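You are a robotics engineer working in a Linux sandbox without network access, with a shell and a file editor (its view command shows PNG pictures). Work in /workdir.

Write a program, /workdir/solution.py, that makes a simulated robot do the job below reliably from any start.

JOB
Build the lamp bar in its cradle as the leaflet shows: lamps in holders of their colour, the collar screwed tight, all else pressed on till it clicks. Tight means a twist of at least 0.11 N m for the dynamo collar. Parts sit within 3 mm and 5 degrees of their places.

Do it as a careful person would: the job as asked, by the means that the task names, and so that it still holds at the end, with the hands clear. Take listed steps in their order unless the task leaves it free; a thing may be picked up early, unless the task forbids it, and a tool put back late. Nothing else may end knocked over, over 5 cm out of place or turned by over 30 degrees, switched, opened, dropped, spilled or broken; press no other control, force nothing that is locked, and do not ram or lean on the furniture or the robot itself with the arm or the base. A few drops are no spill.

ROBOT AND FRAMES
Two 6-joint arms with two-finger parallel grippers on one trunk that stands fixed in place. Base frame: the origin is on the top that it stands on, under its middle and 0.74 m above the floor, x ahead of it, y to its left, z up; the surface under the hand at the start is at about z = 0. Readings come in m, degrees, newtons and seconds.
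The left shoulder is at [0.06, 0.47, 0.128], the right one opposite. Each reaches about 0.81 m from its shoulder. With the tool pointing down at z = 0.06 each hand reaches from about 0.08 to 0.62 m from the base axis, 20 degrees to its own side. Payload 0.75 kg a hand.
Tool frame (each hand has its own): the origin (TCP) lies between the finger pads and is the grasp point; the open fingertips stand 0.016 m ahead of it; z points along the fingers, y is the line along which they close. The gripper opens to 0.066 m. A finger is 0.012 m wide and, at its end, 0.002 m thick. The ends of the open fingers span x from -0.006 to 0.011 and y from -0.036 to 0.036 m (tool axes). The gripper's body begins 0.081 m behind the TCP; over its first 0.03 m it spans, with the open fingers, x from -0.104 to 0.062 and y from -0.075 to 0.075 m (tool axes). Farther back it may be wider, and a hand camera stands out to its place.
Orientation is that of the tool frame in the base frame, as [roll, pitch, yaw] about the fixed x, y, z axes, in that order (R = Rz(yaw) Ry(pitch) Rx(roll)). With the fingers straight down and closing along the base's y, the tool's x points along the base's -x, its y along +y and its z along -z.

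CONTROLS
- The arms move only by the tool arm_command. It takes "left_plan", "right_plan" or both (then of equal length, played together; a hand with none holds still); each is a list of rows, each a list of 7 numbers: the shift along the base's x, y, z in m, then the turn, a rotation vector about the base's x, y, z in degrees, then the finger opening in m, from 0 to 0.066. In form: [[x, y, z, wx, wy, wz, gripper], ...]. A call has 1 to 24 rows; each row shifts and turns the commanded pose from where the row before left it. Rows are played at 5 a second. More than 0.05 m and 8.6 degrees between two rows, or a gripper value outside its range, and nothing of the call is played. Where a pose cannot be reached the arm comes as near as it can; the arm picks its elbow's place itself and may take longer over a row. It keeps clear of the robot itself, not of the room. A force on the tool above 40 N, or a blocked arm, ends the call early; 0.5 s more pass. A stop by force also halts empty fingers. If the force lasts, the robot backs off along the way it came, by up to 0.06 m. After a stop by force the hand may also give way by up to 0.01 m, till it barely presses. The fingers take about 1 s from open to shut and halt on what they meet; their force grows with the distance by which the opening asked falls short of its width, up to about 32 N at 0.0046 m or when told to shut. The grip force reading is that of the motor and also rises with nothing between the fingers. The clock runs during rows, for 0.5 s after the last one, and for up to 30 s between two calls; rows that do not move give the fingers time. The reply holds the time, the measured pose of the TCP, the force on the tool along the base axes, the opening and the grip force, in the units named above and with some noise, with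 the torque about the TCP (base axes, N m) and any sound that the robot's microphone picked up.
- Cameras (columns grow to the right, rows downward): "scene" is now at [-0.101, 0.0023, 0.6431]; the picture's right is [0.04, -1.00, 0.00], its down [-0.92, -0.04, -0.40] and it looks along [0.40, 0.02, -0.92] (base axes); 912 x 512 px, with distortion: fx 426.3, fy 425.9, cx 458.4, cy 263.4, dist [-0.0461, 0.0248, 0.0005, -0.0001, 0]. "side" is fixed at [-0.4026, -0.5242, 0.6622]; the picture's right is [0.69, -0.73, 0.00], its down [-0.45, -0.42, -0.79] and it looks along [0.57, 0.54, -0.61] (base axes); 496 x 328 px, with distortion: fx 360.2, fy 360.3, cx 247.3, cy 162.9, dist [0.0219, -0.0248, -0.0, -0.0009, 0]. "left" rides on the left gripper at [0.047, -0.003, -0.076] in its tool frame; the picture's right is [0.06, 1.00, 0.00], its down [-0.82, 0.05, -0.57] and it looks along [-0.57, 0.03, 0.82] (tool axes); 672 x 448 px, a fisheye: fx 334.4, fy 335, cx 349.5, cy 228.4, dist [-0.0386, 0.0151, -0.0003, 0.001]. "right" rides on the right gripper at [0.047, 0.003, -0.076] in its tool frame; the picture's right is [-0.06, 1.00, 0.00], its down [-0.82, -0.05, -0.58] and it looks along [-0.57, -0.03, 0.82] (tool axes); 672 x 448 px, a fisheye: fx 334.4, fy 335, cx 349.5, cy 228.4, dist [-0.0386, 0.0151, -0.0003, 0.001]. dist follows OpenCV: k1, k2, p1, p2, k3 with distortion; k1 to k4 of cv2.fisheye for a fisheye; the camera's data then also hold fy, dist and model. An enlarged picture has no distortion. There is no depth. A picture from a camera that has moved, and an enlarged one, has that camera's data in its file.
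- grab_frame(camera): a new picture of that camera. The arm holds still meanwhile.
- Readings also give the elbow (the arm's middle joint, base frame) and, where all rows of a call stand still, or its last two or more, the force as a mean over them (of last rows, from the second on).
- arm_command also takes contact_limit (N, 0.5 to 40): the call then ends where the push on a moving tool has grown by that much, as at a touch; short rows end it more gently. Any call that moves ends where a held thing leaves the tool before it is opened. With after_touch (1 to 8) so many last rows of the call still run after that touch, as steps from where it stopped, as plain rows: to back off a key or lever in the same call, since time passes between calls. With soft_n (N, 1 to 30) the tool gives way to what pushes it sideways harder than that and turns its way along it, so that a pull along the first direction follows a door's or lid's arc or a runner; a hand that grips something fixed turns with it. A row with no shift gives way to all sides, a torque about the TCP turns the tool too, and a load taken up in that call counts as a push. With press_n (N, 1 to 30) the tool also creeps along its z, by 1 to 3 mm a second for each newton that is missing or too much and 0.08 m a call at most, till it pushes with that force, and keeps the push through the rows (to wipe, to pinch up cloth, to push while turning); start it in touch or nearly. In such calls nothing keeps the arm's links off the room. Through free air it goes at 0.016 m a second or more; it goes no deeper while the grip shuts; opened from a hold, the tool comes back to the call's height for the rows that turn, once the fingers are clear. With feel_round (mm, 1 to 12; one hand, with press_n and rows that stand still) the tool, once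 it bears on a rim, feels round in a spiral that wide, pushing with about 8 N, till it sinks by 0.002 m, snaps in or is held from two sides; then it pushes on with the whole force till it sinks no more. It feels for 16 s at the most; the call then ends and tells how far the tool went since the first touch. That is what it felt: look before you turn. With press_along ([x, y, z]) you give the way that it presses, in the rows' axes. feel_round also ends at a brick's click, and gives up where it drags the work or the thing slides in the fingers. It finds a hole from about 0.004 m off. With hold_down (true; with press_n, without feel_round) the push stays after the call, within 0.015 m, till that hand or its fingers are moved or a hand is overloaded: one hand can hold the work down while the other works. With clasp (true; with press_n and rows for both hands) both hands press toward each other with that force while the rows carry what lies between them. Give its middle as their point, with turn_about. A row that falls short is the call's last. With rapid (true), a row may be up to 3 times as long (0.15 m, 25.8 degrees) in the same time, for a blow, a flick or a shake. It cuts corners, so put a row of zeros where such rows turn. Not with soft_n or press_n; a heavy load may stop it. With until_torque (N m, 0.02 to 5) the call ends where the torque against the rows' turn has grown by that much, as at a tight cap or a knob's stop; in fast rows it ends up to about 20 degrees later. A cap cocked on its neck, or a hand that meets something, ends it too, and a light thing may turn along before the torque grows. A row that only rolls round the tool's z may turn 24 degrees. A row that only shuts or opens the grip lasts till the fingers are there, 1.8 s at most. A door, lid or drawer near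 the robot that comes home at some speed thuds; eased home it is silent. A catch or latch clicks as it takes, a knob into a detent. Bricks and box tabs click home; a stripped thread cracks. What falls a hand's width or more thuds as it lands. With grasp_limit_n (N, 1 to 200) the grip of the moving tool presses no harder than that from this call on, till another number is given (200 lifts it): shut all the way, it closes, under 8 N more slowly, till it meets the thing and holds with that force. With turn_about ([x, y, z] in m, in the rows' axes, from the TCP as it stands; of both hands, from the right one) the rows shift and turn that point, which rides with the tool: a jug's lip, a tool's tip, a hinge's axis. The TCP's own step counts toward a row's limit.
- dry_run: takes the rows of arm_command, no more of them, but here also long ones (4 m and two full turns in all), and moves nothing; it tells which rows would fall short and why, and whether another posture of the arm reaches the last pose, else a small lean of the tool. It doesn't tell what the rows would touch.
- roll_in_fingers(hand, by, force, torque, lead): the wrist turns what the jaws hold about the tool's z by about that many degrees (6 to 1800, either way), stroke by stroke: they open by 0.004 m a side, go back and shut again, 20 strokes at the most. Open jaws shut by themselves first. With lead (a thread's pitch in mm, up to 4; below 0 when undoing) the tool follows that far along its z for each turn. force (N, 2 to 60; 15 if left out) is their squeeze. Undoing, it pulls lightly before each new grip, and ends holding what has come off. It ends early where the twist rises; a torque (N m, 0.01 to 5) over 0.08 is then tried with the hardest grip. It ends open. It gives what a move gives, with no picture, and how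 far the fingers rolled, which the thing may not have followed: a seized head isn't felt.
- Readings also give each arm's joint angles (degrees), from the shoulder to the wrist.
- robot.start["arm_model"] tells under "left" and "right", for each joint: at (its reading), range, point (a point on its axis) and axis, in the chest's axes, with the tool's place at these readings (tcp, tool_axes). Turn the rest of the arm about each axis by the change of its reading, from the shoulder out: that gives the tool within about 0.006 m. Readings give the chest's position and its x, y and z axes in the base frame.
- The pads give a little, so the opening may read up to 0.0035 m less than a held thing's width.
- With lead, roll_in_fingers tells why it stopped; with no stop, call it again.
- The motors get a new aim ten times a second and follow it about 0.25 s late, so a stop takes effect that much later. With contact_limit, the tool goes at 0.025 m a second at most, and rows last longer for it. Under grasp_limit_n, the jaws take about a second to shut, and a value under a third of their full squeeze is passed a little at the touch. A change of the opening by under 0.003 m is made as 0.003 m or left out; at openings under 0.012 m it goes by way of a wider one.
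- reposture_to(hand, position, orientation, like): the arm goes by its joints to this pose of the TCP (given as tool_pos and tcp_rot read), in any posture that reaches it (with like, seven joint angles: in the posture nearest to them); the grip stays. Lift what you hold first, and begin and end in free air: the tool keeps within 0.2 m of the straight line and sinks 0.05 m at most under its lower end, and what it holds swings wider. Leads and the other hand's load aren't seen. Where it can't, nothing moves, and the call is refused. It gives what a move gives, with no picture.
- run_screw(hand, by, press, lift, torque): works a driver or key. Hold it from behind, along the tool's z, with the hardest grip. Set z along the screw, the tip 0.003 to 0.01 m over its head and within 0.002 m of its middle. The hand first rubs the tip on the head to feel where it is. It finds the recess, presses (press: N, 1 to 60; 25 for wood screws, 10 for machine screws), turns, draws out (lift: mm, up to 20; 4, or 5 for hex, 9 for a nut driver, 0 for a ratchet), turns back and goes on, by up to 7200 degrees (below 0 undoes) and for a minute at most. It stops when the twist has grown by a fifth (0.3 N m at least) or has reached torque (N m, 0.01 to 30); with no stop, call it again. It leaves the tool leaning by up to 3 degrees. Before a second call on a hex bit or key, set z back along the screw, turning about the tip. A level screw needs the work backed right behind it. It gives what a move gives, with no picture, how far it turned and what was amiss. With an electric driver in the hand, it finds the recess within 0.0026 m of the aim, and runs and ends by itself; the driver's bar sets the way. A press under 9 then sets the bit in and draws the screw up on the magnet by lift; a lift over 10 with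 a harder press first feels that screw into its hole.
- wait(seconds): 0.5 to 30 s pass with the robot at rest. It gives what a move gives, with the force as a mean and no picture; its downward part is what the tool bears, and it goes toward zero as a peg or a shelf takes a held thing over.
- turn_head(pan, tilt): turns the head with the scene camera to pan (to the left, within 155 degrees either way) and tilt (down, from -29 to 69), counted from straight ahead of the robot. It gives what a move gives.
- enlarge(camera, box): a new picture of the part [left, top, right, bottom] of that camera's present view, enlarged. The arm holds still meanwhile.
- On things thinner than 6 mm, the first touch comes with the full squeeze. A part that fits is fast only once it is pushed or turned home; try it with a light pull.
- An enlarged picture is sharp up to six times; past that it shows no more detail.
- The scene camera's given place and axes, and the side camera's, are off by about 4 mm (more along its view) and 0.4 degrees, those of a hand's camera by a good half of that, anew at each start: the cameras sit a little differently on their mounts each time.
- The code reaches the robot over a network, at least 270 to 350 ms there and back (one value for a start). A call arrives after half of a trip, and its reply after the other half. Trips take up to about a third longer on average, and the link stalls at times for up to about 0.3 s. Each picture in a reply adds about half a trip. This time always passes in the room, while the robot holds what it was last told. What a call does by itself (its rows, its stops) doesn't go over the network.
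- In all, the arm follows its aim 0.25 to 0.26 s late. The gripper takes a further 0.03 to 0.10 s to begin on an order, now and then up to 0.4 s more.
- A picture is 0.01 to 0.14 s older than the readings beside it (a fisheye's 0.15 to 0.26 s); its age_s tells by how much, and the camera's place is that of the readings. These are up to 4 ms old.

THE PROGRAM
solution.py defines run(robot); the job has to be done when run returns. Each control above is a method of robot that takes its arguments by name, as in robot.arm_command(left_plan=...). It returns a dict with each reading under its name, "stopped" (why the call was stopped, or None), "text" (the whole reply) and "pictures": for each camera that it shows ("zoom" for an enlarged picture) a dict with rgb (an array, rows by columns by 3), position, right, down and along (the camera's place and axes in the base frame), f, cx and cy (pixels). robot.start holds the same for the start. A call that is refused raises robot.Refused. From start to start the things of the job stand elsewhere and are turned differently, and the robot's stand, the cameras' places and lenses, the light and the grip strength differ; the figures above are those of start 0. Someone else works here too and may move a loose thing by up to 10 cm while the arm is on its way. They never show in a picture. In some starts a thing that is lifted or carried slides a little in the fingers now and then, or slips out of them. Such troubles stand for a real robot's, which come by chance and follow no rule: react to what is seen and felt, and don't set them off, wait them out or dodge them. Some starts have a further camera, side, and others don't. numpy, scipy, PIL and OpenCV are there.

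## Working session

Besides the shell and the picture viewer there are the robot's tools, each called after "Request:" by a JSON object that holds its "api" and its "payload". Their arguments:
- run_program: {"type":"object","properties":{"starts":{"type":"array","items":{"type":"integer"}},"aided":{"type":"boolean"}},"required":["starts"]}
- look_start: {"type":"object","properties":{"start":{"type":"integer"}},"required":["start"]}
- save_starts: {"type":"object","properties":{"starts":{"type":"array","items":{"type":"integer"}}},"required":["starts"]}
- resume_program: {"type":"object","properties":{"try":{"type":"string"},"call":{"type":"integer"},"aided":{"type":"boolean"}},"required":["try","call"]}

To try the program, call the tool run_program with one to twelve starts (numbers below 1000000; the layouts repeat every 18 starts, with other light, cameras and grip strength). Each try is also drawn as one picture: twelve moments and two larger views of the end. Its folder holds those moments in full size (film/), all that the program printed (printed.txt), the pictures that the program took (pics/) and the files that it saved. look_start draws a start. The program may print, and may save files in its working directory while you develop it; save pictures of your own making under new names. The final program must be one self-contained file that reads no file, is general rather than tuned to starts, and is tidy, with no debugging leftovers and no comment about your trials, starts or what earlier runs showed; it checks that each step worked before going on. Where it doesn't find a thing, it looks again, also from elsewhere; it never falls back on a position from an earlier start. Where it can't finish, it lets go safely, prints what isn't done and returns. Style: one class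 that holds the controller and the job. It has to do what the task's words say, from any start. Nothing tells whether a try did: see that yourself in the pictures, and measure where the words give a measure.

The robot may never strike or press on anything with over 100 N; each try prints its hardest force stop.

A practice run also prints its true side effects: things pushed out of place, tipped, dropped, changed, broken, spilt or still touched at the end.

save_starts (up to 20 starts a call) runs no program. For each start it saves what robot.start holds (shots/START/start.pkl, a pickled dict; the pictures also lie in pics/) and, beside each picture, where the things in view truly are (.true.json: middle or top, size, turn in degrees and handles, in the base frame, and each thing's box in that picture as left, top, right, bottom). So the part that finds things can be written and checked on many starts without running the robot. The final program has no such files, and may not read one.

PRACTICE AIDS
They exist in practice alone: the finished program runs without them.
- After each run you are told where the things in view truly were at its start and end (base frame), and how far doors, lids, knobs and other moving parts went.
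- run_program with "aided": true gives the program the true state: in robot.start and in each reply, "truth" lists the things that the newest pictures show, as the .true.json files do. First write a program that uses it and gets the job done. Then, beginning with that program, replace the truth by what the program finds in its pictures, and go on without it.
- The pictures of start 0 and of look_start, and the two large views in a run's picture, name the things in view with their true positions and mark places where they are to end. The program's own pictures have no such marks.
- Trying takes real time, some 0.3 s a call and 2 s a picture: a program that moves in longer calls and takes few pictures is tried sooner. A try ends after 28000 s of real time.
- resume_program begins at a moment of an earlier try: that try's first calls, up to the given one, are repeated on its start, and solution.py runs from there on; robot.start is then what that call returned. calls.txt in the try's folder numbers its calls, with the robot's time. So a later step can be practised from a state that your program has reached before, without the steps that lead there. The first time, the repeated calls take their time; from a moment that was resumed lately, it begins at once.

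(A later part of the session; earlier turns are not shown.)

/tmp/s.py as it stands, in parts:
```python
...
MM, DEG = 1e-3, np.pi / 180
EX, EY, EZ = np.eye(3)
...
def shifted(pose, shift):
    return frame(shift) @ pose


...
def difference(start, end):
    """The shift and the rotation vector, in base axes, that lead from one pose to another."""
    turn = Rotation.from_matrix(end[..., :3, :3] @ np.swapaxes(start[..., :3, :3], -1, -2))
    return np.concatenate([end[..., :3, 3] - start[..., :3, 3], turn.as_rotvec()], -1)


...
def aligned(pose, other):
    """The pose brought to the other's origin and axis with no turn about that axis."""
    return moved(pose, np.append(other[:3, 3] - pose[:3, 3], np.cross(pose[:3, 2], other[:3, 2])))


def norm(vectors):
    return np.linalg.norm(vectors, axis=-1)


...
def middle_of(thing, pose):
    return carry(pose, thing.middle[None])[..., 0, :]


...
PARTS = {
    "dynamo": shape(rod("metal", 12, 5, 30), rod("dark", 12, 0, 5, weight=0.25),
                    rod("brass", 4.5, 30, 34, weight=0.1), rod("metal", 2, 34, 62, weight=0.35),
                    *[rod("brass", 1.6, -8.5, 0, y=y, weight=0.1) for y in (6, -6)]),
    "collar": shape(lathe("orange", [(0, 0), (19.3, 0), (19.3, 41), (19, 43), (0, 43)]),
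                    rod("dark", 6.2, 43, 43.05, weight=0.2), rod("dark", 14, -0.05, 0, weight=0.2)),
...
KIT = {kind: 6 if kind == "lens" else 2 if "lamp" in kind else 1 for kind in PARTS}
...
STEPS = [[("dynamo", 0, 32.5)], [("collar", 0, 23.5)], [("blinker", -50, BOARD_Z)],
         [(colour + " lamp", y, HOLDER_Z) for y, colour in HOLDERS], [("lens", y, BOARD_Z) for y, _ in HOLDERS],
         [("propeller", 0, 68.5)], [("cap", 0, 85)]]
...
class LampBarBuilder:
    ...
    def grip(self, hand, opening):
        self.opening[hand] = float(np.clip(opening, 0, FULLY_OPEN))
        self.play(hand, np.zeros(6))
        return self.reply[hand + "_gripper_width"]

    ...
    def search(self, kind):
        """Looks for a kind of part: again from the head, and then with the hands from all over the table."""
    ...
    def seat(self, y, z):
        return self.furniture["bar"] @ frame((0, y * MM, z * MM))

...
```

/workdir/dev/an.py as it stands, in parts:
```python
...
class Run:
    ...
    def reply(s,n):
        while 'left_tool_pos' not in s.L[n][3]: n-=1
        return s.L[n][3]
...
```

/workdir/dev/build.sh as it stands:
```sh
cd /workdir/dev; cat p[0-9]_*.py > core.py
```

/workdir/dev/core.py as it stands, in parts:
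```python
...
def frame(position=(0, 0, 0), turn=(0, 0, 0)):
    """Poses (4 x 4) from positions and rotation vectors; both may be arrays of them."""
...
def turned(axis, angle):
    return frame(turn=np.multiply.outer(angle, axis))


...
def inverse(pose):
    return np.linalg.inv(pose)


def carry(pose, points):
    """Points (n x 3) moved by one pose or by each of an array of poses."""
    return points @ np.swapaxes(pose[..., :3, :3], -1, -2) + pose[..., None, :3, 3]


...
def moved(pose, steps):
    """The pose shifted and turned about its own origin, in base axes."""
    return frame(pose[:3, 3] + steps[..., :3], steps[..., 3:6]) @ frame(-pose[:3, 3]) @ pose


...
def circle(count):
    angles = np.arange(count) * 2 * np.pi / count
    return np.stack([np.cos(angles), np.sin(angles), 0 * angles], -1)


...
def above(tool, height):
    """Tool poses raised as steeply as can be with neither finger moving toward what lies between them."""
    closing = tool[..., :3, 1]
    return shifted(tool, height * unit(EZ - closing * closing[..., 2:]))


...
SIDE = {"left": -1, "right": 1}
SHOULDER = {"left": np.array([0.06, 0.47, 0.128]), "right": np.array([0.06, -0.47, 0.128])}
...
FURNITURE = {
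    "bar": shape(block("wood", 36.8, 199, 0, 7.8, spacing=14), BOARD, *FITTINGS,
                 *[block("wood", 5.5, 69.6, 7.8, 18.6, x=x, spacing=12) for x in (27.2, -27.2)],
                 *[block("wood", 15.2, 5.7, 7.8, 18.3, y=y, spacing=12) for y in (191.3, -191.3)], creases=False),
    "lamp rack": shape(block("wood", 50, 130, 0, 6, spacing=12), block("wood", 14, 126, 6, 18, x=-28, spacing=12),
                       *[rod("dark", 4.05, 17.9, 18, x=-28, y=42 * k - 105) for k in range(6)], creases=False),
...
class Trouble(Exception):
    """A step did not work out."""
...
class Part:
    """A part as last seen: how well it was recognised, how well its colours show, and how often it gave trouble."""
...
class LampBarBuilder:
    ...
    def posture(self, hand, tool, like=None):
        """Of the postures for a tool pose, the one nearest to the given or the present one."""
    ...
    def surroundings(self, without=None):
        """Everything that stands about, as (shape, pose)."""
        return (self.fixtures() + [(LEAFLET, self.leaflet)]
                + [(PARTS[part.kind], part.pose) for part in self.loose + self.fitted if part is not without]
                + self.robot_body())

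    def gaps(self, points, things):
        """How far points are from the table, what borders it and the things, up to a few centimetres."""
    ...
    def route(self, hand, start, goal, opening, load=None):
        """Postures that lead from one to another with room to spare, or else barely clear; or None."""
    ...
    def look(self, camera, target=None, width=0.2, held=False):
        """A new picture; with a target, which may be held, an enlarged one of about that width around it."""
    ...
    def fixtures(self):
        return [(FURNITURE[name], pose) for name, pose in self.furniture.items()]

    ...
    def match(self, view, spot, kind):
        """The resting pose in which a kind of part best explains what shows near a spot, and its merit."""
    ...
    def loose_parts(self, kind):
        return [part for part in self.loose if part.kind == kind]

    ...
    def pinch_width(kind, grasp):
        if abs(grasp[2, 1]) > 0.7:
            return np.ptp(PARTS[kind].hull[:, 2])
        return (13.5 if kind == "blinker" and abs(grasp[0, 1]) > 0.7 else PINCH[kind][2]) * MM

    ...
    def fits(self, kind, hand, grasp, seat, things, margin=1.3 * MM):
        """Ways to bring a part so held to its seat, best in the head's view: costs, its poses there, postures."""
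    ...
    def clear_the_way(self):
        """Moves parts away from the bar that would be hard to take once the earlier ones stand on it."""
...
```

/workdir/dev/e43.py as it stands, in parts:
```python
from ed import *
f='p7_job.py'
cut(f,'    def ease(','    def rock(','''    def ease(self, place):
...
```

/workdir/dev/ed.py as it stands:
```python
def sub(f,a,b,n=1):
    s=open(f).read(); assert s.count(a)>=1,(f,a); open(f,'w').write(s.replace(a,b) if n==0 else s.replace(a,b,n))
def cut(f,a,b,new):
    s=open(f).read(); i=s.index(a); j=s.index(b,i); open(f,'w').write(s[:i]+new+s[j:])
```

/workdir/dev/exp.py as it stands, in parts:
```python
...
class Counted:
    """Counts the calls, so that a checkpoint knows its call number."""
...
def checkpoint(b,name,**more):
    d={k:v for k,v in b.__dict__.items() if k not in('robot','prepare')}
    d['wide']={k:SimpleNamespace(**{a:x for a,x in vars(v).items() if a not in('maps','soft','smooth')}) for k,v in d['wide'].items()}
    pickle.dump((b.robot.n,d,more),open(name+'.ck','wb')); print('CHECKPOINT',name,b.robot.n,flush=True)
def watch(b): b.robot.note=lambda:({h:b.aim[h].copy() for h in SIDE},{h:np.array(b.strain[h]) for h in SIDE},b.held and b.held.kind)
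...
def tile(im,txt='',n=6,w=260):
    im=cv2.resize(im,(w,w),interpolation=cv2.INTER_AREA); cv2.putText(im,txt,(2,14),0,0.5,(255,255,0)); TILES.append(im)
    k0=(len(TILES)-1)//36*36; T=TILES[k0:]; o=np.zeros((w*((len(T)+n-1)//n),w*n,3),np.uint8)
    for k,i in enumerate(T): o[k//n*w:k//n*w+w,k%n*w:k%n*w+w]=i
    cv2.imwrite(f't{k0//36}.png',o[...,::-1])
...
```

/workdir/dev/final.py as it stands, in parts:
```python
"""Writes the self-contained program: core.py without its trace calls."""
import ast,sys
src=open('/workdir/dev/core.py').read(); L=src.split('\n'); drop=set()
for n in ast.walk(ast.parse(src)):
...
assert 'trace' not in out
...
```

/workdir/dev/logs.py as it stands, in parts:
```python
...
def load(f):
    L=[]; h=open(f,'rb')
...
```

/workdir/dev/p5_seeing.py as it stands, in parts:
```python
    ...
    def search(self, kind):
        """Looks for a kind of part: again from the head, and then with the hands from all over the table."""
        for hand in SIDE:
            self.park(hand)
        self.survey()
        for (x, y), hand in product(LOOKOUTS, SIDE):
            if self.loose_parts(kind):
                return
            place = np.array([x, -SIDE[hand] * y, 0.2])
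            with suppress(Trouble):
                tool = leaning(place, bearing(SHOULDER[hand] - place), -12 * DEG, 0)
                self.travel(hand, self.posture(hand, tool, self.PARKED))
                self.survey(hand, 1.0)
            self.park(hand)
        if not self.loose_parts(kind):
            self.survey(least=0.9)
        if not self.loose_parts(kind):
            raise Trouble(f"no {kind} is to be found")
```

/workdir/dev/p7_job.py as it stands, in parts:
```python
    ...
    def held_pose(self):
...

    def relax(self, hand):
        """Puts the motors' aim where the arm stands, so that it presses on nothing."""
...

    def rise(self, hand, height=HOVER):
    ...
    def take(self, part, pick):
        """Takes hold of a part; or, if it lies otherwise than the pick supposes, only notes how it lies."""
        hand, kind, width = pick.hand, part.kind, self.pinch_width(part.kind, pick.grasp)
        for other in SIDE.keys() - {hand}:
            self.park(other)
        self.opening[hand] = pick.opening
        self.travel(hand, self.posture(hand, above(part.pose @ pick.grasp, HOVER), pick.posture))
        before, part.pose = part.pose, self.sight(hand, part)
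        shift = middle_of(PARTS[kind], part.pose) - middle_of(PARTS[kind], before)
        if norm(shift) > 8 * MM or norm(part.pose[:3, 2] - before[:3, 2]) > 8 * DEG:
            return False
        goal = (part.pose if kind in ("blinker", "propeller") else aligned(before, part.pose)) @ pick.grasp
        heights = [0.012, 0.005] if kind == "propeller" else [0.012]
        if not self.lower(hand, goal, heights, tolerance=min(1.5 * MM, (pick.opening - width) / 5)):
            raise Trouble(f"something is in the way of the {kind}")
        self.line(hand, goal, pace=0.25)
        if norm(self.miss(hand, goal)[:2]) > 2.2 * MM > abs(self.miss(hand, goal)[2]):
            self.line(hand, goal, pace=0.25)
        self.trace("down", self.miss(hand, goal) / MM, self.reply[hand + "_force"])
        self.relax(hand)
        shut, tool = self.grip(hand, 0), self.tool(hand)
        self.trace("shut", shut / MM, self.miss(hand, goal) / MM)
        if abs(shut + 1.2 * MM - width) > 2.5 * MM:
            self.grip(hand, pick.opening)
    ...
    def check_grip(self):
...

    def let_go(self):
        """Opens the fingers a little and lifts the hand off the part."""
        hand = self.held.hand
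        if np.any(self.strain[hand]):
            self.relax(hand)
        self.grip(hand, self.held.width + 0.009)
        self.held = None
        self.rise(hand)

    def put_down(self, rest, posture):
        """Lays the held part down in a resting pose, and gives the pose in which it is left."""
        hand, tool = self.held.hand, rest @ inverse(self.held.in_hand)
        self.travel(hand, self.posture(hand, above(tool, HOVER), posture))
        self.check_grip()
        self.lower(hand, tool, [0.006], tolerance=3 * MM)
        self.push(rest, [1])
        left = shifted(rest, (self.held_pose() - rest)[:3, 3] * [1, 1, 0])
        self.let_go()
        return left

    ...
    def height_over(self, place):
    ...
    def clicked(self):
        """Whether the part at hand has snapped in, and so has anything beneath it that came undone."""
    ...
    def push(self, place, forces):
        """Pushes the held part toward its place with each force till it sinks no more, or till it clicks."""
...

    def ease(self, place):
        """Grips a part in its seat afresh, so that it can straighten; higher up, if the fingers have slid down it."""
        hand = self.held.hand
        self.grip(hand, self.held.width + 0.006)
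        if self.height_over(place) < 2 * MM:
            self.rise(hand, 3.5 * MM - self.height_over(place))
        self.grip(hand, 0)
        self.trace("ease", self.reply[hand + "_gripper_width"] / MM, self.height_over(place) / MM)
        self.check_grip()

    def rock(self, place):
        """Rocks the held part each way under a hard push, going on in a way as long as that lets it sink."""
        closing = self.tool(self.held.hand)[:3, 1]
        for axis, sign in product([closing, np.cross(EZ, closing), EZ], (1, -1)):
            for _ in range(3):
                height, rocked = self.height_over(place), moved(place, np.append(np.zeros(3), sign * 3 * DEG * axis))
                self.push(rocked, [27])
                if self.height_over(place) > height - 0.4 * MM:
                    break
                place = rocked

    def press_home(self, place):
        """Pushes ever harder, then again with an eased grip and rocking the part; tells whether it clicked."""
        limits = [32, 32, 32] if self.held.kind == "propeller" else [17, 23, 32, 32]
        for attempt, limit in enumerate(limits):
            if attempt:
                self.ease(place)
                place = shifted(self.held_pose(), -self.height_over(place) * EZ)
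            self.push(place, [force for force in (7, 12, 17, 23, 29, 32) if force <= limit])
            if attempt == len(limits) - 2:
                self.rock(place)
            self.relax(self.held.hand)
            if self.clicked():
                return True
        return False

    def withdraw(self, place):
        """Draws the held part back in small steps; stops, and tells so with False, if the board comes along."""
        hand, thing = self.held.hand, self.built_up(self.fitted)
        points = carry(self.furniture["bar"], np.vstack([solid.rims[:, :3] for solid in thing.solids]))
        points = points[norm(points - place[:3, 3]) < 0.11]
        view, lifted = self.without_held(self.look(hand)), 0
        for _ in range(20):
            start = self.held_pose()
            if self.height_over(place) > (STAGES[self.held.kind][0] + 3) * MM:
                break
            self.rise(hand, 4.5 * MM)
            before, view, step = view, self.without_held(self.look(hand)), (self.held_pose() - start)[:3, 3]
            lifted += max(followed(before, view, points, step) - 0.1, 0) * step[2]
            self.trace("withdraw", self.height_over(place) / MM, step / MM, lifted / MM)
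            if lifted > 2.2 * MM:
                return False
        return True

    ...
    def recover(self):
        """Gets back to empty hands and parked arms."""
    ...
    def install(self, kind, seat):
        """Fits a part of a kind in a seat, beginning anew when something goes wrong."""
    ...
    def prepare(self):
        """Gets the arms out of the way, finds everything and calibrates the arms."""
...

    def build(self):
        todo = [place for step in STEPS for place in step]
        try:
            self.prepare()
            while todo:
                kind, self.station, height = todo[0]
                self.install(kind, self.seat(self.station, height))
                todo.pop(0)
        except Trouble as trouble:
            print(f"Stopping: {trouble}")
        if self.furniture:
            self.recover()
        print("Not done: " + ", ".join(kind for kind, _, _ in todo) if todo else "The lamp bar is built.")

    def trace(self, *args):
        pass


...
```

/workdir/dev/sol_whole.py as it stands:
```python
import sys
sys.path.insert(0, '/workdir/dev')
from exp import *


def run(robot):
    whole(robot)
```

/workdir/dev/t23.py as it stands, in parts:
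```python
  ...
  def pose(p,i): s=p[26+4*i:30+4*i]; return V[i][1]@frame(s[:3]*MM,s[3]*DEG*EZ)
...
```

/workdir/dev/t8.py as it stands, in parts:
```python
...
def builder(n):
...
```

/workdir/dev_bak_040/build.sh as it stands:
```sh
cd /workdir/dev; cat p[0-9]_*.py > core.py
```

```bash
cd /workdir/dev; cat > e44.py <<'E'
from ed import *
f='p7_job.py'
cut(f,'        shift = middle_of(PARTS[kind], part.pose)','        heights = [0.012, 0.005]','''        goal = (part.pose if kind in ("blinker", "propeller") else aligned(before, part.pose)) @ pick.grasp
        shift = middle_of(PARTS[kind], part.pose) - middle_of(PARTS[kind], before)
        if norm(shift) > 8 * MM or norm(difference(before @ pick.grasp, goal)[3:]) > 8 * DEG:
            return False
''')
cut(f,'    def ease(','    def rock(','''    def regrip(self, place):
        """Shuts the fingers on a part in its seat again; higher up, if they had slid down it."""
        hand = self.held.hand
        if self.height_over(place) < 2 * MM:
            self.rise(hand, 3.5 * MM - self.height_over(place))
        self.grip(hand, 0)
        self.trace("ease", self.reply[hand + "_gripper_width"] / MM, self.height_over(place) / MM)
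        self.check_grip()

''')
cut(f,'    def press_home(','    def withdraw(','''    def press_home(self, place):
        """Pushes ever harder, and late also rocks the part; tells whether it has clicked and stays so, let go.

        Between pushes the part is gripped afresh, so that it can straighten.
        """
        limits = [32, 32, 32] if self.held.kind == "propeller" else [17, 23, 32, 32]
        for attempt, limit in enumerate(limits):
            self.push(place, [force for force in (7, 12, 17, 23, 29, 32) if force <= limit])
            if attempt == len(limits) - 2:
                self.rock(place)
            self.loosen()
            if self.clicked():
                return True
            self.regrip(place)
            place = shifted(self.held_pose(), -self.height_over(place) * EZ)
        return False

''')
cut(f,'    def let_go(','    def put_down(','''    def loosen(self):
        """Stops pressing and opens the fingers a little."""
        self.relax(self.held.hand)
        self.grip(self.held.hand, self.held.width + 0.008)

    def let_go(self):
        """Lifts the hand off the held part."""
        hand = self.held.hand
        if not self.opening[hand]:
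            self.loosen()
        self.held = None
        self.rise(hand)

''')
cut(f,'    def build(','    def trace(','''    def build(self):
        todo = [place for step in STEPS for place in step]
        try:
            self.prepare()
            while todo:
                kind, self.station, height = todo[0]
                self.install(kind, self.seat(self.station, height))
                todo.pop(0)
        except Exception as trouble:
            print(f"Stopping: {trouble}")
        if self.furniture:
            self.recover()
        print("Not done: " + ", ".join(kind for kind, _, _ in todo) if todo else "The lamp bar is built.")

''')
E
python e44.py; sh build.sh; python final.py /tmp/s.py
cat > /workdir/solution.py <<'E'
import sys
sys.path.insert(0, '/workdir/dev')
from exp import *


def run(robot):
    b = LampBarBuilder(Counted(robot)); watch(b)
    b.clear_the_way = lambda: None
    import contextlib
    with open('trace.txt', 'w', buffering=1) as f, contextlib.redirect_stdout(f):
        b.prepare()
        known = list(b.loose); checkpoint(b, 's00')
        survey = b.survey
        def blind(camera='scene', least=1.15):
            if camera == 'scene':
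                return
            b.loose = []
            survey(camera, least)
            tile(b.wide[camera].rgb, camera)
            for p in b.loose:
                q = min(known, key=lambda q: norm(middle_of(PARTS[q.kind], q.pose) - middle_of(PARTS[p.kind], p.pose)))
                print('SEEN', camera, p.kind, round(p.merit, 2), q.kind, (middle_of(PARTS[q.kind], q.pose) - middle_of(PARTS[p.kind], p.pose)) * 1000, q.pose[:2, 3] * 1000)
            print('SEEN ----', b.reply['clock'], time.process_time())
            b.loose = list(known)
        b.survey = blind
        b.loose_parts_real = b.loose_parts
        KIT['ghost'] = 0
        try:
            b.search('ghost')
        except Trouble as t:
            print('SEEN', t)
    print('done')
E
```

```text
(no output)
```

Request:
{"api": "run_program", "payload": {"starts": [42,43], "aided": true}}

```text
start 42: the program crashed; ended at 118 s after 50 calls; force stops 0; side effects: none; picture: runs/043_start42/film.png
truly, at the start (base frame, m): dynamo middle [0.298, -0.121, 0.012], turned -91.0 degrees; dynamo collar middle [0.315, -0.043, 0.021], turned -93.0 degrees; blinker block middle [0.19, -0.257, 0.007], turned 90.0 degrees; red lamp middle [0.335, 0.024, 0.007], turned -162.0 degrees; green lamp middle [0.205, 0.357, 0.007], turned 167.0 degrees; yellow lamp middle [0.328, 0.153, 0.007], turned -135.0 degrees; yellow lamp middle [0.116, 0.331, 0.007], turned -15.0 degrees; green lamp middle [0.322, 0.326, 0.007], turned -166.0 degrees; red lamp middle [0.103, 0.224, 0.007], turned 126.0 degrees; lamp lens middle [0.165, 0.236, 0.012], turned 164.0 degrees; lamp lens middle [0.029, 0.309, 0.012], turned -59.0 degrees; lamp lens middle [0.168, 0.198, 0.013], turned 140.0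 degrees; lamp lens middle [0.174, 0.111, 0.012], turned 140.0 degrees; lamp lens middle [0.418, 0.283, 0.012], turned -61.0 degrees; lamp lens middle [0.285, 0.255, 0.018], turned -76.0 degrees; propeller middle [0.308, -0.344, 0.008], turned -113.0 degrees
truly, at the end (base frame, m): dynamo middle [0.298, -0.121, 0.012], turned -91.0 degrees; dynamo collar middle [0.315, -0.043, 0.021], turned -93.0 degrees; blinker block middle [0.19, -0.257, 0.007], turned 90.0 degrees; red lamp middle [0.335, 0.024, 0.007], turned -162.0 degrees; green lamp middle [0.205, 0.357, 0.007], turned 167.0 degrees; yellow lamp middle [0.328, 0.153, 0.007], turned -135.0 degrees; yellow lamp middle [0.116, 0.331, 0.007], turned -15.0 degrees; green lamp middle [0.322, 0.326, 0.007], turned -166.0 degrees; red lamp middle [0.103, 0.224, 0.007], turned 126.0 degrees; lamp lens middle [0.165, 0.236, 0.012], turned 164.0 degrees; lamp lens middle [0.029, 0.309, 0.012], turned -59.0 degrees; lamp lens middle [0.168, 0.198, 0.013], turned 140.0 degrees; lamp lens middle [0.174, 0.111, 0.012], turned 140.0 degrees; lamp lens middle [0.418, 0.283, 0.012], turned -61.0 degrees; lamp lens middle [0.285, 0.255, 0.018], turned -76.0 degrees; propeller middle [0.308, -0.344, 0.008], turned -113.0 degrees
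Traceback (most recent call last):
  File "solution.py", line 12, in run
    known = list(b.loose); checkpoint(b, 's00')
                           ~~~~~~~~~~^^^^^^^^^^
  File "/workdir/dev/exp.py", line 36, in checkpoint
    pickle.dump((b.robot.n,d,more),open(name+'.ck','wb')); print('CHECKPOINT',name,b.robot.n,flush=True)
    ~~~~~~~~~~~^^^^^^^^^^^^^^^^^^^^^^^^^^^^^^^^^^^^^^^^^^
AttributeError: Can't get local object 'run.<locals>.<lambda>'

start 43: the program crashed; ended at 135 s after 58 calls; force stops 0; side effects: none; picture: runs/043_start43/film.png
truly, at the start (base frame, m): dynamo middle [0.461, -0.148, 0.012], turned 136.0 degrees; dynamo collar middle [0.303, -0.226, 0.021], turned 2.0 degrees; blinker block middle [0.4, -0.219, 0.007], turned 53.0 degrees; red lamp middle [0.436, 0.295, 0.013], turned 137.0 degrees; green lamp middle [0.406, 0.238, 0.013], turned 152.0 degrees; yellow lamp middle [0.186, -0.213, 0.007], turned -14.0 degrees; yellow lamp middle [0.323, 0.121, 0.007], turned -41.0 degrees; green lamp middle [0.463, -0.003, 0.007], turned -152.0 degrees; red lamp middle [0.476, 0.184, 0.007], turned 109.0 degrees; lamp lens middle [0.321, 0.088, 0.012], turned -84.0 degrees; lamp lens middle [0.298, 0.327, 0.012], turned -17.0 degrees; lamp lens middle [0.322, 0.265, 0.012], turned 110.0 degrees; lamp lens middle [0.332, 0.393, 0.012], turned -114.0 degrees; lamp lens middle [0.507, 0.251, 0.013], turned 179.0 degrees; lamp lens middle [0.483, 0.364, 0.012], turned -162.0 degrees; propeller middle [0.221, -0.377, 0.008], turned 45.0 degrees
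truly, at the end (base frame, m): dynamo middle [0.461, -0.148, 0.012], turned 136.0 degrees; dynamo collar middle [0.303, -0.226, 0.021], turned 2.0 degrees; blinker block middle [0.4, -0.219, 0.007], turned 53.0 degrees; red lamp middle [0.436, 0.295, 0.013], turned 137.0 degrees; green lamp middle [0.406, 0.238, 0.013], turned 152.0 degrees; yellow lamp middle [0.186, -0.213, 0.007], turned -14.0 degrees; yellow lamp middle [0.323, 0.121, 0.007], turned -41.0 degrees; green lamp middle [0.463, -0.003, 0.007], turned -152.0 degrees; red lamp middle [0.476, 0.184, 0.007], turned 109.0 degrees; lamp lens middle [0.321, 0.088, 0.012], turned -84.0 degrees; lamp lens middle [0.298, 0.327, 0.012], turned -17.0 degrees; lamp lens middle [0.322, 0.265, 0.012], turned 110.0 degrees; lamp lens middle [0.332, 0.393, 0.012], turned -114.0 degrees; lamp lens middle [0.507, 0.251, 0.013], turned 179.0 degrees; lamp lens middle [0.483, 0.364, 0.012], turned -162.0 degrees; propeller middle [0.221, -0.377, 0.008], turned 45.0 degrees
Traceback (most recent call last):
  File "solution.py", line 12, in run
    known = list(b.loose); checkpoint(b, 's00')
                           ~~~~~~~~~~^^^^^^^^^^
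  File "/workdir/dev/exp.py", line 36, in checkpoint
    pickle.dump((b.robot.n,d,more),open(name+'.ck','wb')); print('CHECKPOINT',name,b.robot.n,flush=True)
    ~~~~~~~~~~~^^^^^^^^^^^^^^^^^^^^^^^^^^^^^^^^^^^^^^^^^^
AttributeError: Can't get local object 'run.<locals>.<lambda>'
```

```bash
cd /workdir; sed -i "s/; checkpoint(b, 's00')//" solution.py
```

```text
(no output)
```

Request:
{"api": "run_program", "payload": {"starts": [42,43], "aided": true}}

```text
start 42: the program ran to its end; ended at 479 s after 250 calls; force stops 0; side effects: none; picture: runs/044_start42/film.png
truly, at the start (base frame, m): dynamo middle [0.298, -0.121, 0.012], turned -91.0 degrees; dynamo collar middle [0.315, -0.043, 0.021], turned -93.0 degrees; blinker block middle [0.19, -0.257, 0.007], turned 90.0 degrees; red lamp middle [0.335, 0.024, 0.007], turned -162.0 degrees; green lamp middle [0.205, 0.357, 0.007], turned 167.0 degrees; yellow lamp middle [0.328, 0.153, 0.007], turned -135.0 degrees; yellow lamp middle [0.116, 0.331, 0.007], turned -15.0 degrees; green lamp middle [0.322, 0.326, 0.007], turned -166.0 degrees; red lamp middle [0.103, 0.224, 0.007], turned 126.0 degrees; lamp lens middle [0.165, 0.236, 0.012], turned 164.0 degrees; lamp lens middle [0.029, 0.309, 0.012], turned -59.0 degrees; lamp lens middle [0.168, 0.198, 0.013], turned 140.0 degrees; lamp lens middle [0.174, 0.111, 0.012], turned 140.0 degrees; lamp lens middle [0.418, 0.283, 0.012], turned -61.0 degrees; lamp lens middle [0.285, 0.255, 0.018], turned -76.0 degrees; propeller middle [0.308, -0.344, 0.008], turned -113.0 degrees
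truly, at the end (base frame, m): dynamo middle [0.298, -0.121, 0.012], turned -91.0 degrees; dynamo collar middle [0.315, -0.043, 0.021], turned -93.0 degrees; blinker block middle [0.19, -0.257, 0.007], turned 90.0 degrees; red lamp middle [0.335, 0.024, 0.007], turned -162.0 degrees; green lamp middle [0.205, 0.357, 0.007], turned 167.0 degrees; yellow lamp middle [0.328, 0.153, 0.007], turned -135.0 degrees; yellow lamp middle [0.116, 0.331, 0.007], turned -15.0 degrees; green lamp middle [0.322, 0.326, 0.007], turned -166.0 degrees; red lamp middle [0.103, 0.224, 0.007], turned 126.0 degrees; lamp lens middle [0.165, 0.236, 0.012], turned 164.0 degrees; lamp lens middle [0.029, 0.309, 0.012], turned -59.0 degrees; lamp lens middle [0.168, 0.198, 0.013], turned 140.0 degrees; lamp lens middle [0.174, 0.111, 0.012], turned 140.0 degrees; lamp lens middle [0.418, 0.283, 0.012], turned -61.0 degrees; lamp lens middle [0.285, 0.255, 0.018], turned -76.0 degrees; propeller middle [0.308, -0.344, 0.008], turned -113.0 degrees
done

start 43: the program ran to its end; ended at 475 s after 253 calls; force stops 0; side effects: none; picture: runs/044_start43/film.png
truly, at the start (base frame, m): dynamo middle [0.461, -0.148, 0.012], turned 136.0 degrees; dynamo collar middle [0.303, -0.226, 0.021], turned 2.0 degrees; blinker block middle [0.4, -0.219, 0.007], turned 53.0 degrees; red lamp middle [0.436, 0.295, 0.013], turned 137.0 degrees; green lamp middle [0.406, 0.238, 0.013], turned 152.0 degrees; yellow lamp middle [0.186, -0.213, 0.007], turned -14.0 degrees; yellow lamp middle [0.323, 0.121, 0.007], turned -41.0 degrees; green lamp middle [0.463, -0.003, 0.007], turned -152.0 degrees; red lamp middle [0.476, 0.184, 0.007], turned 109.0 degrees; lamp lens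 middle [0.321, 0.088, 0.012], turned -84.0 degrees; lamp lens middle [0.298, 0.327, 0.012], turned -17.0 degrees; lamp lens middle [0.322, 0.265, 0.012], turned 110.0 degrees; lamp lens middle [0.332, 0.393, 0.012], turned -114.0 degrees; lamp lens middle [0.507, 0.251, 0.013], turned 179.0 degrees; lamp lens middle [0.483, 0.364, 0.012], turned -162.0 degrees; propeller middle [0.221, -0.377, 0.008], turned 45.0 degrees
truly, at the end (base frame, m): dynamo middle [0.461, -0.148, 0.012], turned 136.0 degrees; dynamo collar middle [0.303, -0.226, 0.021], turned 2.0 degrees; blinker block middle [0.4, -0.219, 0.007], turned 53.0 degrees; red lamp middle [0.436, 0.295, 0.013], turned 137.0 degrees; green lamp middle [0.406, 0.238, 0.013], turned 152.0 degrees; yellow lamp middle [0.186, -0.213, 0.007], turned -14.0 degrees; yellow lamp middle [0.323, 0.121, 0.007], turned -41.0 degrees; green lamp middle [0.463, -0.003, 0.007], turned -152.0 degrees; red lamp middle [0.476, 0.184, 0.007], turned 109.0 degrees; lamp lens middle [0.321, 0.088, 0.012], turned -84.0 degrees; lamp lens middle [0.298, 0.327, 0.012], turned -17.0 degrees; lamp lens middle [0.322, 0.265, 0.012], turned 110.0 degrees; lamp lens middle [0.332, 0.393, 0.012], turned -114.0 degrees; lamp lens middle [0.507, 0.251, 0.013], turned 179.0 degrees; lamp lens middle [0.483, 0.364, 0.012], turned -162.0 degrees; propeller middle [0.221, -0.377, 0.008], turned 45.0 degrees
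done
```

```bash
cd /workdir/runs; python - <<'E'
import re,numpy as np
for d in '044_start42','044_start43':
    good=[];bad=[];row=[]
    for l in open(d+'/trace.txt'):
        if not l.startswith('SEEN'): continue
        if '----' in l: print(d,l.split()[2:],' '.join(row)); row=[]; continue
        m=re.match(r'SEEN (\w+) (.*?) ([\d.]+) (.*?) \[(.*?)\] \[(.*?)\]',l)
        if not m: print(l); continue
        e=np.linalg.norm(np.array(m[5].split(),float))
        row.append(f"{m[2][:3]}{float(m[3]):.1f}"+(f":{e:.0f}" if m[2]==m[4] and e<12 else f"!!{m[4][:3]}{e:.0f}"))
E
python - <<'E'
import cv2,glob,numpy as np
fs=sorted(glob.glob('/workdir/runs/044_start42/pics/*_left.png')+glob.glob('/workdir/runs/044_start42/pics/*_right.png'))[-12:]
ims=[cv2.resize(cv2.imread(f),(400,267)) for f in fs]
cv2.imwrite('/tmp/look.png',np.vstack([np.hstack(ims[i:i+4]) for i in range(0,12,4)]))
E
```

```text
044_start42 ['120.9', '61.665546394'] col1.7:2 len1.4:2 len1.5:2 len1.4:2 len1.4:1 yel1.6:1 cap1.8:1 red1.7:1 bli1.8:1 dyn1.2:1
044_start42 ['163.5', '95.215619734'] col1.5:0 len1.4:1 cap1.6:1 len1.0:10 dyn1.1:1 len1.5:2 len1.5:1 red1.7:1 len1.1:0 yel1.6:1 yel1.5:1 gre1.5:0 gre1.6:0
044_start42 ['218.0', '113.404181266'] len1.4:1 len1.2:1 len1.3:1 len1.4:0 len1.4:2 gre1.6:1 gre1.6:0 red1.7:0
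044_start42 ['248.1', '126.332954512'] pro1.8:2 bli1.3:2 cap1.6:2
044_start42 ['272.2', '144.858151837'] len1.4:1 len1.4:1 len1.4:2 len1.4:3 len1.4:1 red1.7:1 yel1.7:1 len1.3:1 gre1.5:1 gre1.5:1 cap1.8:1 dyn1.2:1 bli1.6:1
044_start42 ['305.6', '170.558888568'] pro1.6:3 len1.1:0 bli1.5:2 cap1.7:3 len1.3:1 len1.4:3 len1.4:4 len1.3:1
044_start42 ['350.7', '197.265287872'] len1.2:0 yel1.7:1 red1.5:3
044_start42 ['395.2', '210.62506187'] col1.2:8 dyn1.3:2
044_start42 ['420.0', '224.238116044'] len1.4:1 len1.4:2 len1.4:3 len1.4:3 red1.6:1 len1.0!!yel54 yel1.6:2
044_start42 ['446.0', '240.787484573'] bli1.5:2 dyn1.4:3 cap1.6:1
SEEN no ghost is to be found

044_start43 ['138.2', '47.19363315'] col1.0!!col14 len1.4:1 len1.3:2 len1.3:1 red1.5:1 gre1.6:1 red1.6:1 dyn1.1:2 yel1.6:2 bli1.5:3
044_start43 ['171.2', '79.352907376'] col1.6:2 len1.5:1 bli1.6:1 len1.4:0 dyn1.2:0 yel1.7:1 cap1.8:1 len1.5:1 len1.3:1 red1.6:1 yel1.3:1 red1.6:1 gre1.6:2
044_start43 ['226.8', '88.955005675'] len1.4:2 len1.2:2 len1.5:2 len1.5:2 red1.7:2 gre1.7:2 red1.6:2 len1.2:2
044_start43 ['245.6', '96.391199212'] pro1.8:2 col1.3:3 bli1.6:2 cap1.7:3 dyn1.4:3 yel1.6:1
044_start43 ['261.5', '107.404744329'] col1.1!!col19 len1.3:1 len1.3:2 len1.3:2 red1.6:3 gre1.6:3
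044_start43 ['283.2', '130.942981761'] col1.6:1 len1.4:2 bli1.7:2 cap1.8:2 yel1.6:1 red1.5:5
044_start43 ['330.5', '153.674676115'] len1.6:2 len1.3:1 len1.4:0 dyn1.3:1 gre1.7:1 yel1.7:1 red1.7:1 red1.7:0 gre1.7:1 len1.0!!len108
044_start43 ['371.8', '173.752413896'] len1.3:2 len1.3:0 len1.3:2 red1.8:1 gre1.7:1 len1.2:2 yel1.6:2
044_start43 ['404.9', '183.395406342'] col1.6:1 bli1.6:2 cap1.7:2
044_start43 ['424.5', '190.973591903'] len1.3:2 yel1.6:2
044_start43 ['442.6', '208.007326936'] col1.8:2 yel1.7:2
SEEN no ghost is to be found
```

View /tmp/look.png

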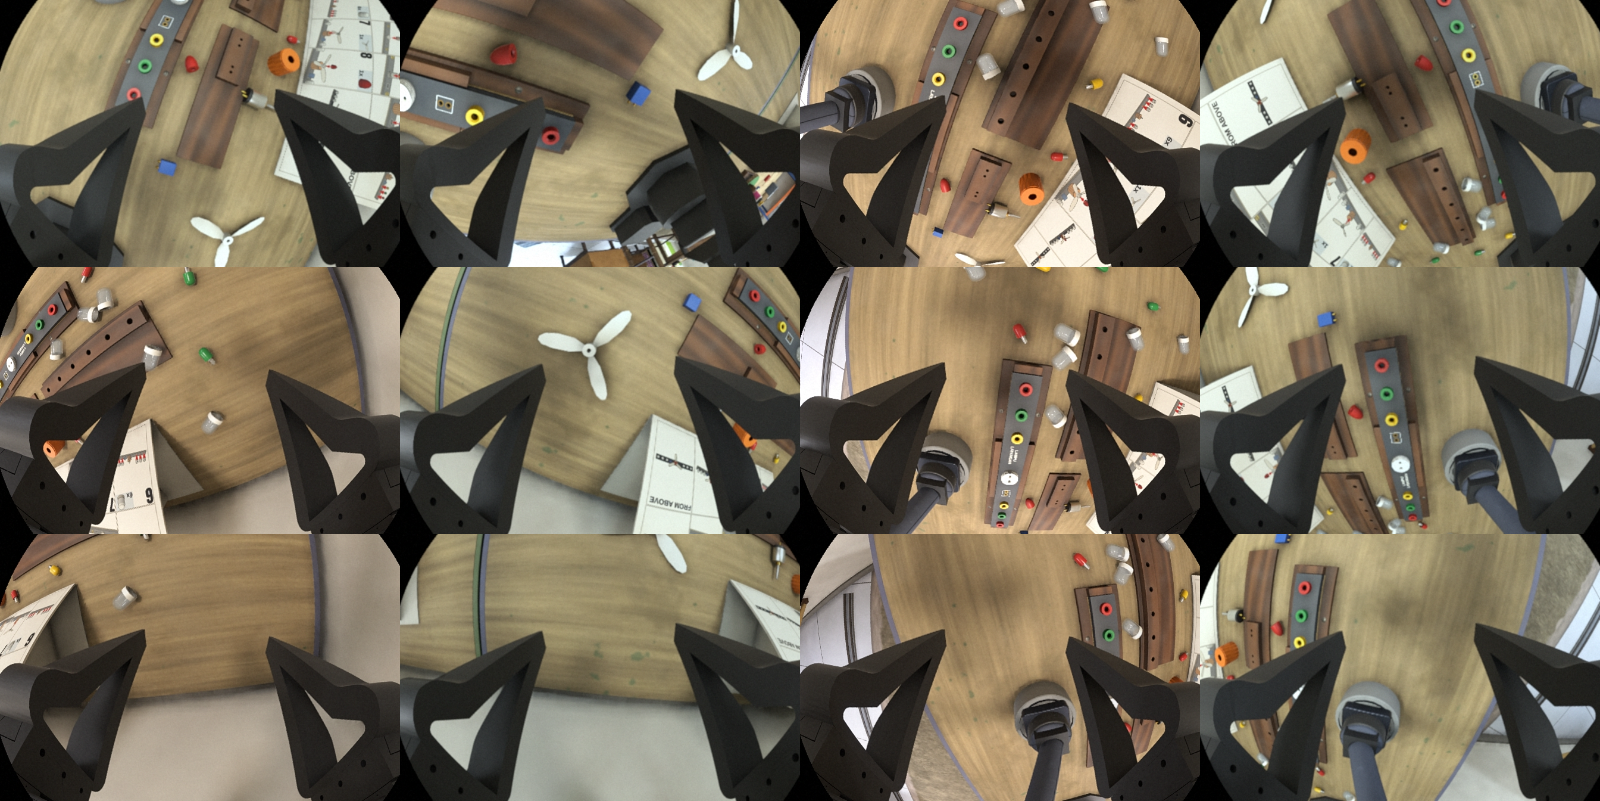

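```bash
cd /workdir/dev; cp sol_whole.py ../solution.py; sed -i 's/self.survey(hand, 1.0)/self.survey(hand, 1.05)/' p5_seeing.py; sh build.sh; export OMP_NUM_THREADS=1; cat plot.py; python - <<'E'
from exp import *
im=np.full((700,1100,3),255,np.uint8); im2=im.copy()
col={'lens':(128,128,128),'cap':(0,0,128),'dynamo':(0,0,0),'collar':(0,128,255),'blinker':(255,0,0),'propeller':(255,0,255)}
def px(p): return (int(550-p[1]*900),int(600-p[0]*900))
B=[]
for n in range(18):
    fur,leaf,L=pickle.load(open(f'lay{n}.pkl','rb')); bar=fur['bar']; B.append(np.round(bar[:2,3]*1000))
    for p in L:
        if p.merit>1.05:
            m=middle_of(PARTS[p.kind],p.pose); c=col.get(p.kind,(0,180,0))
            cv2.circle(im,px(m),4,c,-1); cv2.circle(im2,px(m-bar[:3,3]+[0.22,0,0]),4,c,-1)
    for k,pose in fur.items():
        h=cv2.convexHull(np.array([px(q-bar[:3,3]+[0.22,0,0]) for q in carry(pose,FURNITURE[k].hull)])); cv2.polylines(im2,[h],1,(200,200,200))
for h in SIDE:
    for r in .113,.3,.6: cv2.circle(im,px(SHOULDER[h]),int(r*900),(200,200,200))
cv2.circle(im,px([0,0]),49,(200,200,200))
print(np.array(B).T); cv2.imwrite('/tmp/d.png',cv2.resize(np.hstack([im,im2]),None,fx=.75,fy=.75,interpolation=cv2.INTER_AREA))
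E
```

```text
import numpy as np,cv2
def plot(series,f='/tmp/a.png',W=1400,H=170):
    ims=[]
    for name,ys in series:
        ys=np.atleast_2d(ys); im=np.full((H,W,3),255,np.uint8); lo,hi=np.nanmin(ys),np.nanmax(ys)+1e-9
        if lo<0<hi: cv2.line(im,(0,int(H-10-(0-lo)/(hi-lo)*(H-20))),(W,int(H-10-(0-lo)/(hi-lo)*(H-20))),(200,200,200))
        for y,c in zip(ys,[(0,0,255),(255,0,0),(0,150,0),(0,0,0)]):
            p=np.int32(np.c_[np.linspace(10,W-10,len(y)),H-10-(y-lo)/(hi-lo)*(H-20)]); cv2.polylines(im,[p],False,c,1,cv2.LINE_AA)
            for q in p: cv2.circle(im,tuple(map(int,q)),2,c,-1)
        cv2.putText(im,f'{name} {lo:.2f}..{hi:.2f}',(5,14),0,0.5,(0,0,0)); im[-1]=0; ims.append(im)
    cv2.imwrite(f,np.vstack(ims))
[[173. 273. 274. 268. 169. 272. 115. 276. 122. 270. 224. 270. 277. 223. 270. 220. 225. 171.]
 [ 34.  39.  37.  35.  39.  32.  -8.  39. -15.  36. -14.  41.  39. -16.  34. -16. -12.  33.]]
```

View /tmp/d.png

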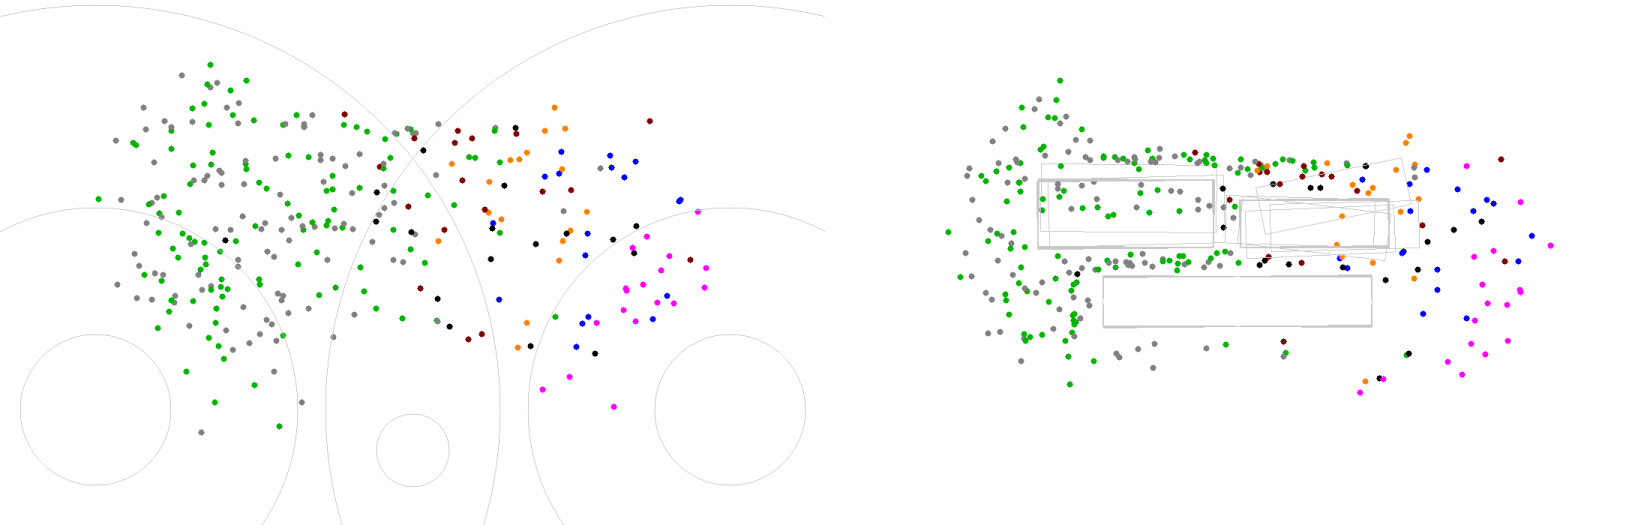

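```bash
cd /workdir/dev; cat > t30.py <<'E'
from t8 import *
def scatter(seed):
    r=np.random.default_rng(seed); b=builder(seed%18); bar=b.furniture['bar']
    to=np.array([r.choice([.12,.17,.22,.27]),r.choice([-.014,.036]),0]); d=(to-bar[:3,3])*[1,1,0]
    b.furniture={k:shifted(p,d) for k,p in b.furniture.items()}; b.leaflet=shifted(b.leaflet,d)
    old=b.loose; b.loose=[]
    for p in old: p.pose=shifted(p.pose,d)
    for i,p in enumerate(old):
        th=PARTS[p.kind]; m=middle_of(th,p.pose); flat=abs(p.pose[2,2])<0.03 or p.pose[2,2]>0.99
        things=b.surroundings()+[(PARTS[q.kind],q.pose) for q in old[i+1:]]
        def ok(pose):
            mm=middle_of(th,pose); pts=carry(pose,th.cloud)+1.5*MM*EZ
            return b.gaps(pts,things).min()>0 and min(norm(mm[:2]-SHOULDER[h][:2]) for h in SIDE)>0.15 and norm(mm[:2])>0.1
        for k in range(200):
            if not flat and ok(p.pose): break
            pose=moved(p.pose,np.zeros(6)); pose=frame(m+np.append(r.normal(0,.006+.0004*k,2),0))@turned(EZ,r.uniform(0,6.28))@frame(-m)@p.pose
            if ok(pose) and (carry(pose,th.hull)[:,2].min()<2*MM or b.gaps(middle_of(th,pose)[None]*[1,1,0]+3*MM*EZ,b.fixtures())[0]<0): p.pose=pose; break
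        b.loose.append(p)
    return b
def simulate(b,out):
    at={h:b.PARKED for h in SIDE}; b.joints=lambda h:at[h]
    def go(h,goal,opening,load=None):
        if b.route(h,at[h],goal,opening,load) is None: raise Trouble('route')
        at[h]=goal
    def handle(part,pick,seat):
        h=pick.hand; part.failures+=1
        for o in SIDE.keys()-{h}:
            if at[o] is not b.PARKED: go(o,b.PARKED,0.03)
        go(h,b.posture(h,above(part.pose@pick.grasp,HOVER),pick.posture),pick.opening)
        ex=round((pick.opening-b.pinch_width(part.kind,pick.grasp))/MM); b.loose.remove(part); load=carry(inverse(pick.grasp),PARTS[part.kind].cloud); w=b.pinch_width(part.kind,pick.grasp)
        try:
            if pick.rest is not None: go(h,b.posture(h,above(pick.rest@pick.grasp,HOVER),pick.rest_posture),w,load)
            else:
                c,pl,q=b.fits(part.kind,h,pick.grasp,seat,b.surroundings(),-MM); i=np.argmin(c+0.1*norm(q-at[h]))
                go(h,b.posture(h,above(pl[i]@pick.grasp,(STAGES[part.kind][0]+11)*MM),q[i]),w,load)
        except Trouble: b.loose.append(part); raise Trouble('carry')
        if pick.cost>5.5: out.append('%s%s%s%s%s%.1f'%(part.kind[:3],h[0].upper(),'m' if pick.rest is not None else 's','E'*int(abs(pick.grasp[2,1])>.7),{16:'',9:"'",5:'"'}[ex],pick.cost))
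        if pick.rest is not None: b.loose.append(Part(part.kind,pick.rest))
        else: b.fitted.append(Part(part.kind,seat))
    def start_over(kind,seat,t):
        b.restlessness+=0.3; out.append(f'[{kind[:3]} {str(t)[:6]}]')
        for h in SIDE: at[h]=b.PARKED
    b.handle=handle; b.start_over=start_over; b.screw_tight=lambda *a:None
    b.clear_the_way()
    for k,y,z in sum(STEPS,[]):
        try: b.install(k,b.seat(y,z))
        except Trouble as e:
            out.append(f'FAIL {k} '+str([np.round(p.pose[:3,2:].T*1000).tolist() for p in b.loose_parts(k)])); b.fitted.append(Part(k,b.seat(y,z))); b.loose=[p for p in b.loose if p.failures<3]; break
if __name__=='__main__':
  for n in range(*map(int,sys.argv[1:])):
    b=scatter(n); t=time.time(); out=[]; simulate(b,out)
    print(n,np.round(b.furniture['bar'][:2,3]*1000),'%ds'%(time.time()-t),' '.join(out),flush=True)
E
export OMP_NUM_THREADS=1; (nice python t30.py 100 160 2 > /tmp/g0.txt 2>&1 &) ; (nice python t30.py 101 160 2 > /tmp/g1.txt 2>&1 &); sleep 570; cat /tmp/g0.txt /tmp/g1.txt | cut -c1-260
```

```text
100 [270.  36.] 139s 
102 [170. -14.] 82s 
104 [220.  36.] 68s 
106 [220.  36.] 112s 
108 [120.  36.] 134s [yel carry] [len carry] [len carry] [len carry] [len carry]
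101 [170.  36.] 87s 
103 [220. -14.] 98s 
105 [170.  36.] 37s greLmE'7.9
107 [120.  36.] 342s redLs"7.3 lenLm5.7 [len carry] [len route] [len route] [len route] lenLm'7.3 [len route] [len route] [len route] [len route] [len route] [len route] [len route] [len route] [len carry] [len route] [len route] [len route] [len route] [len r
```

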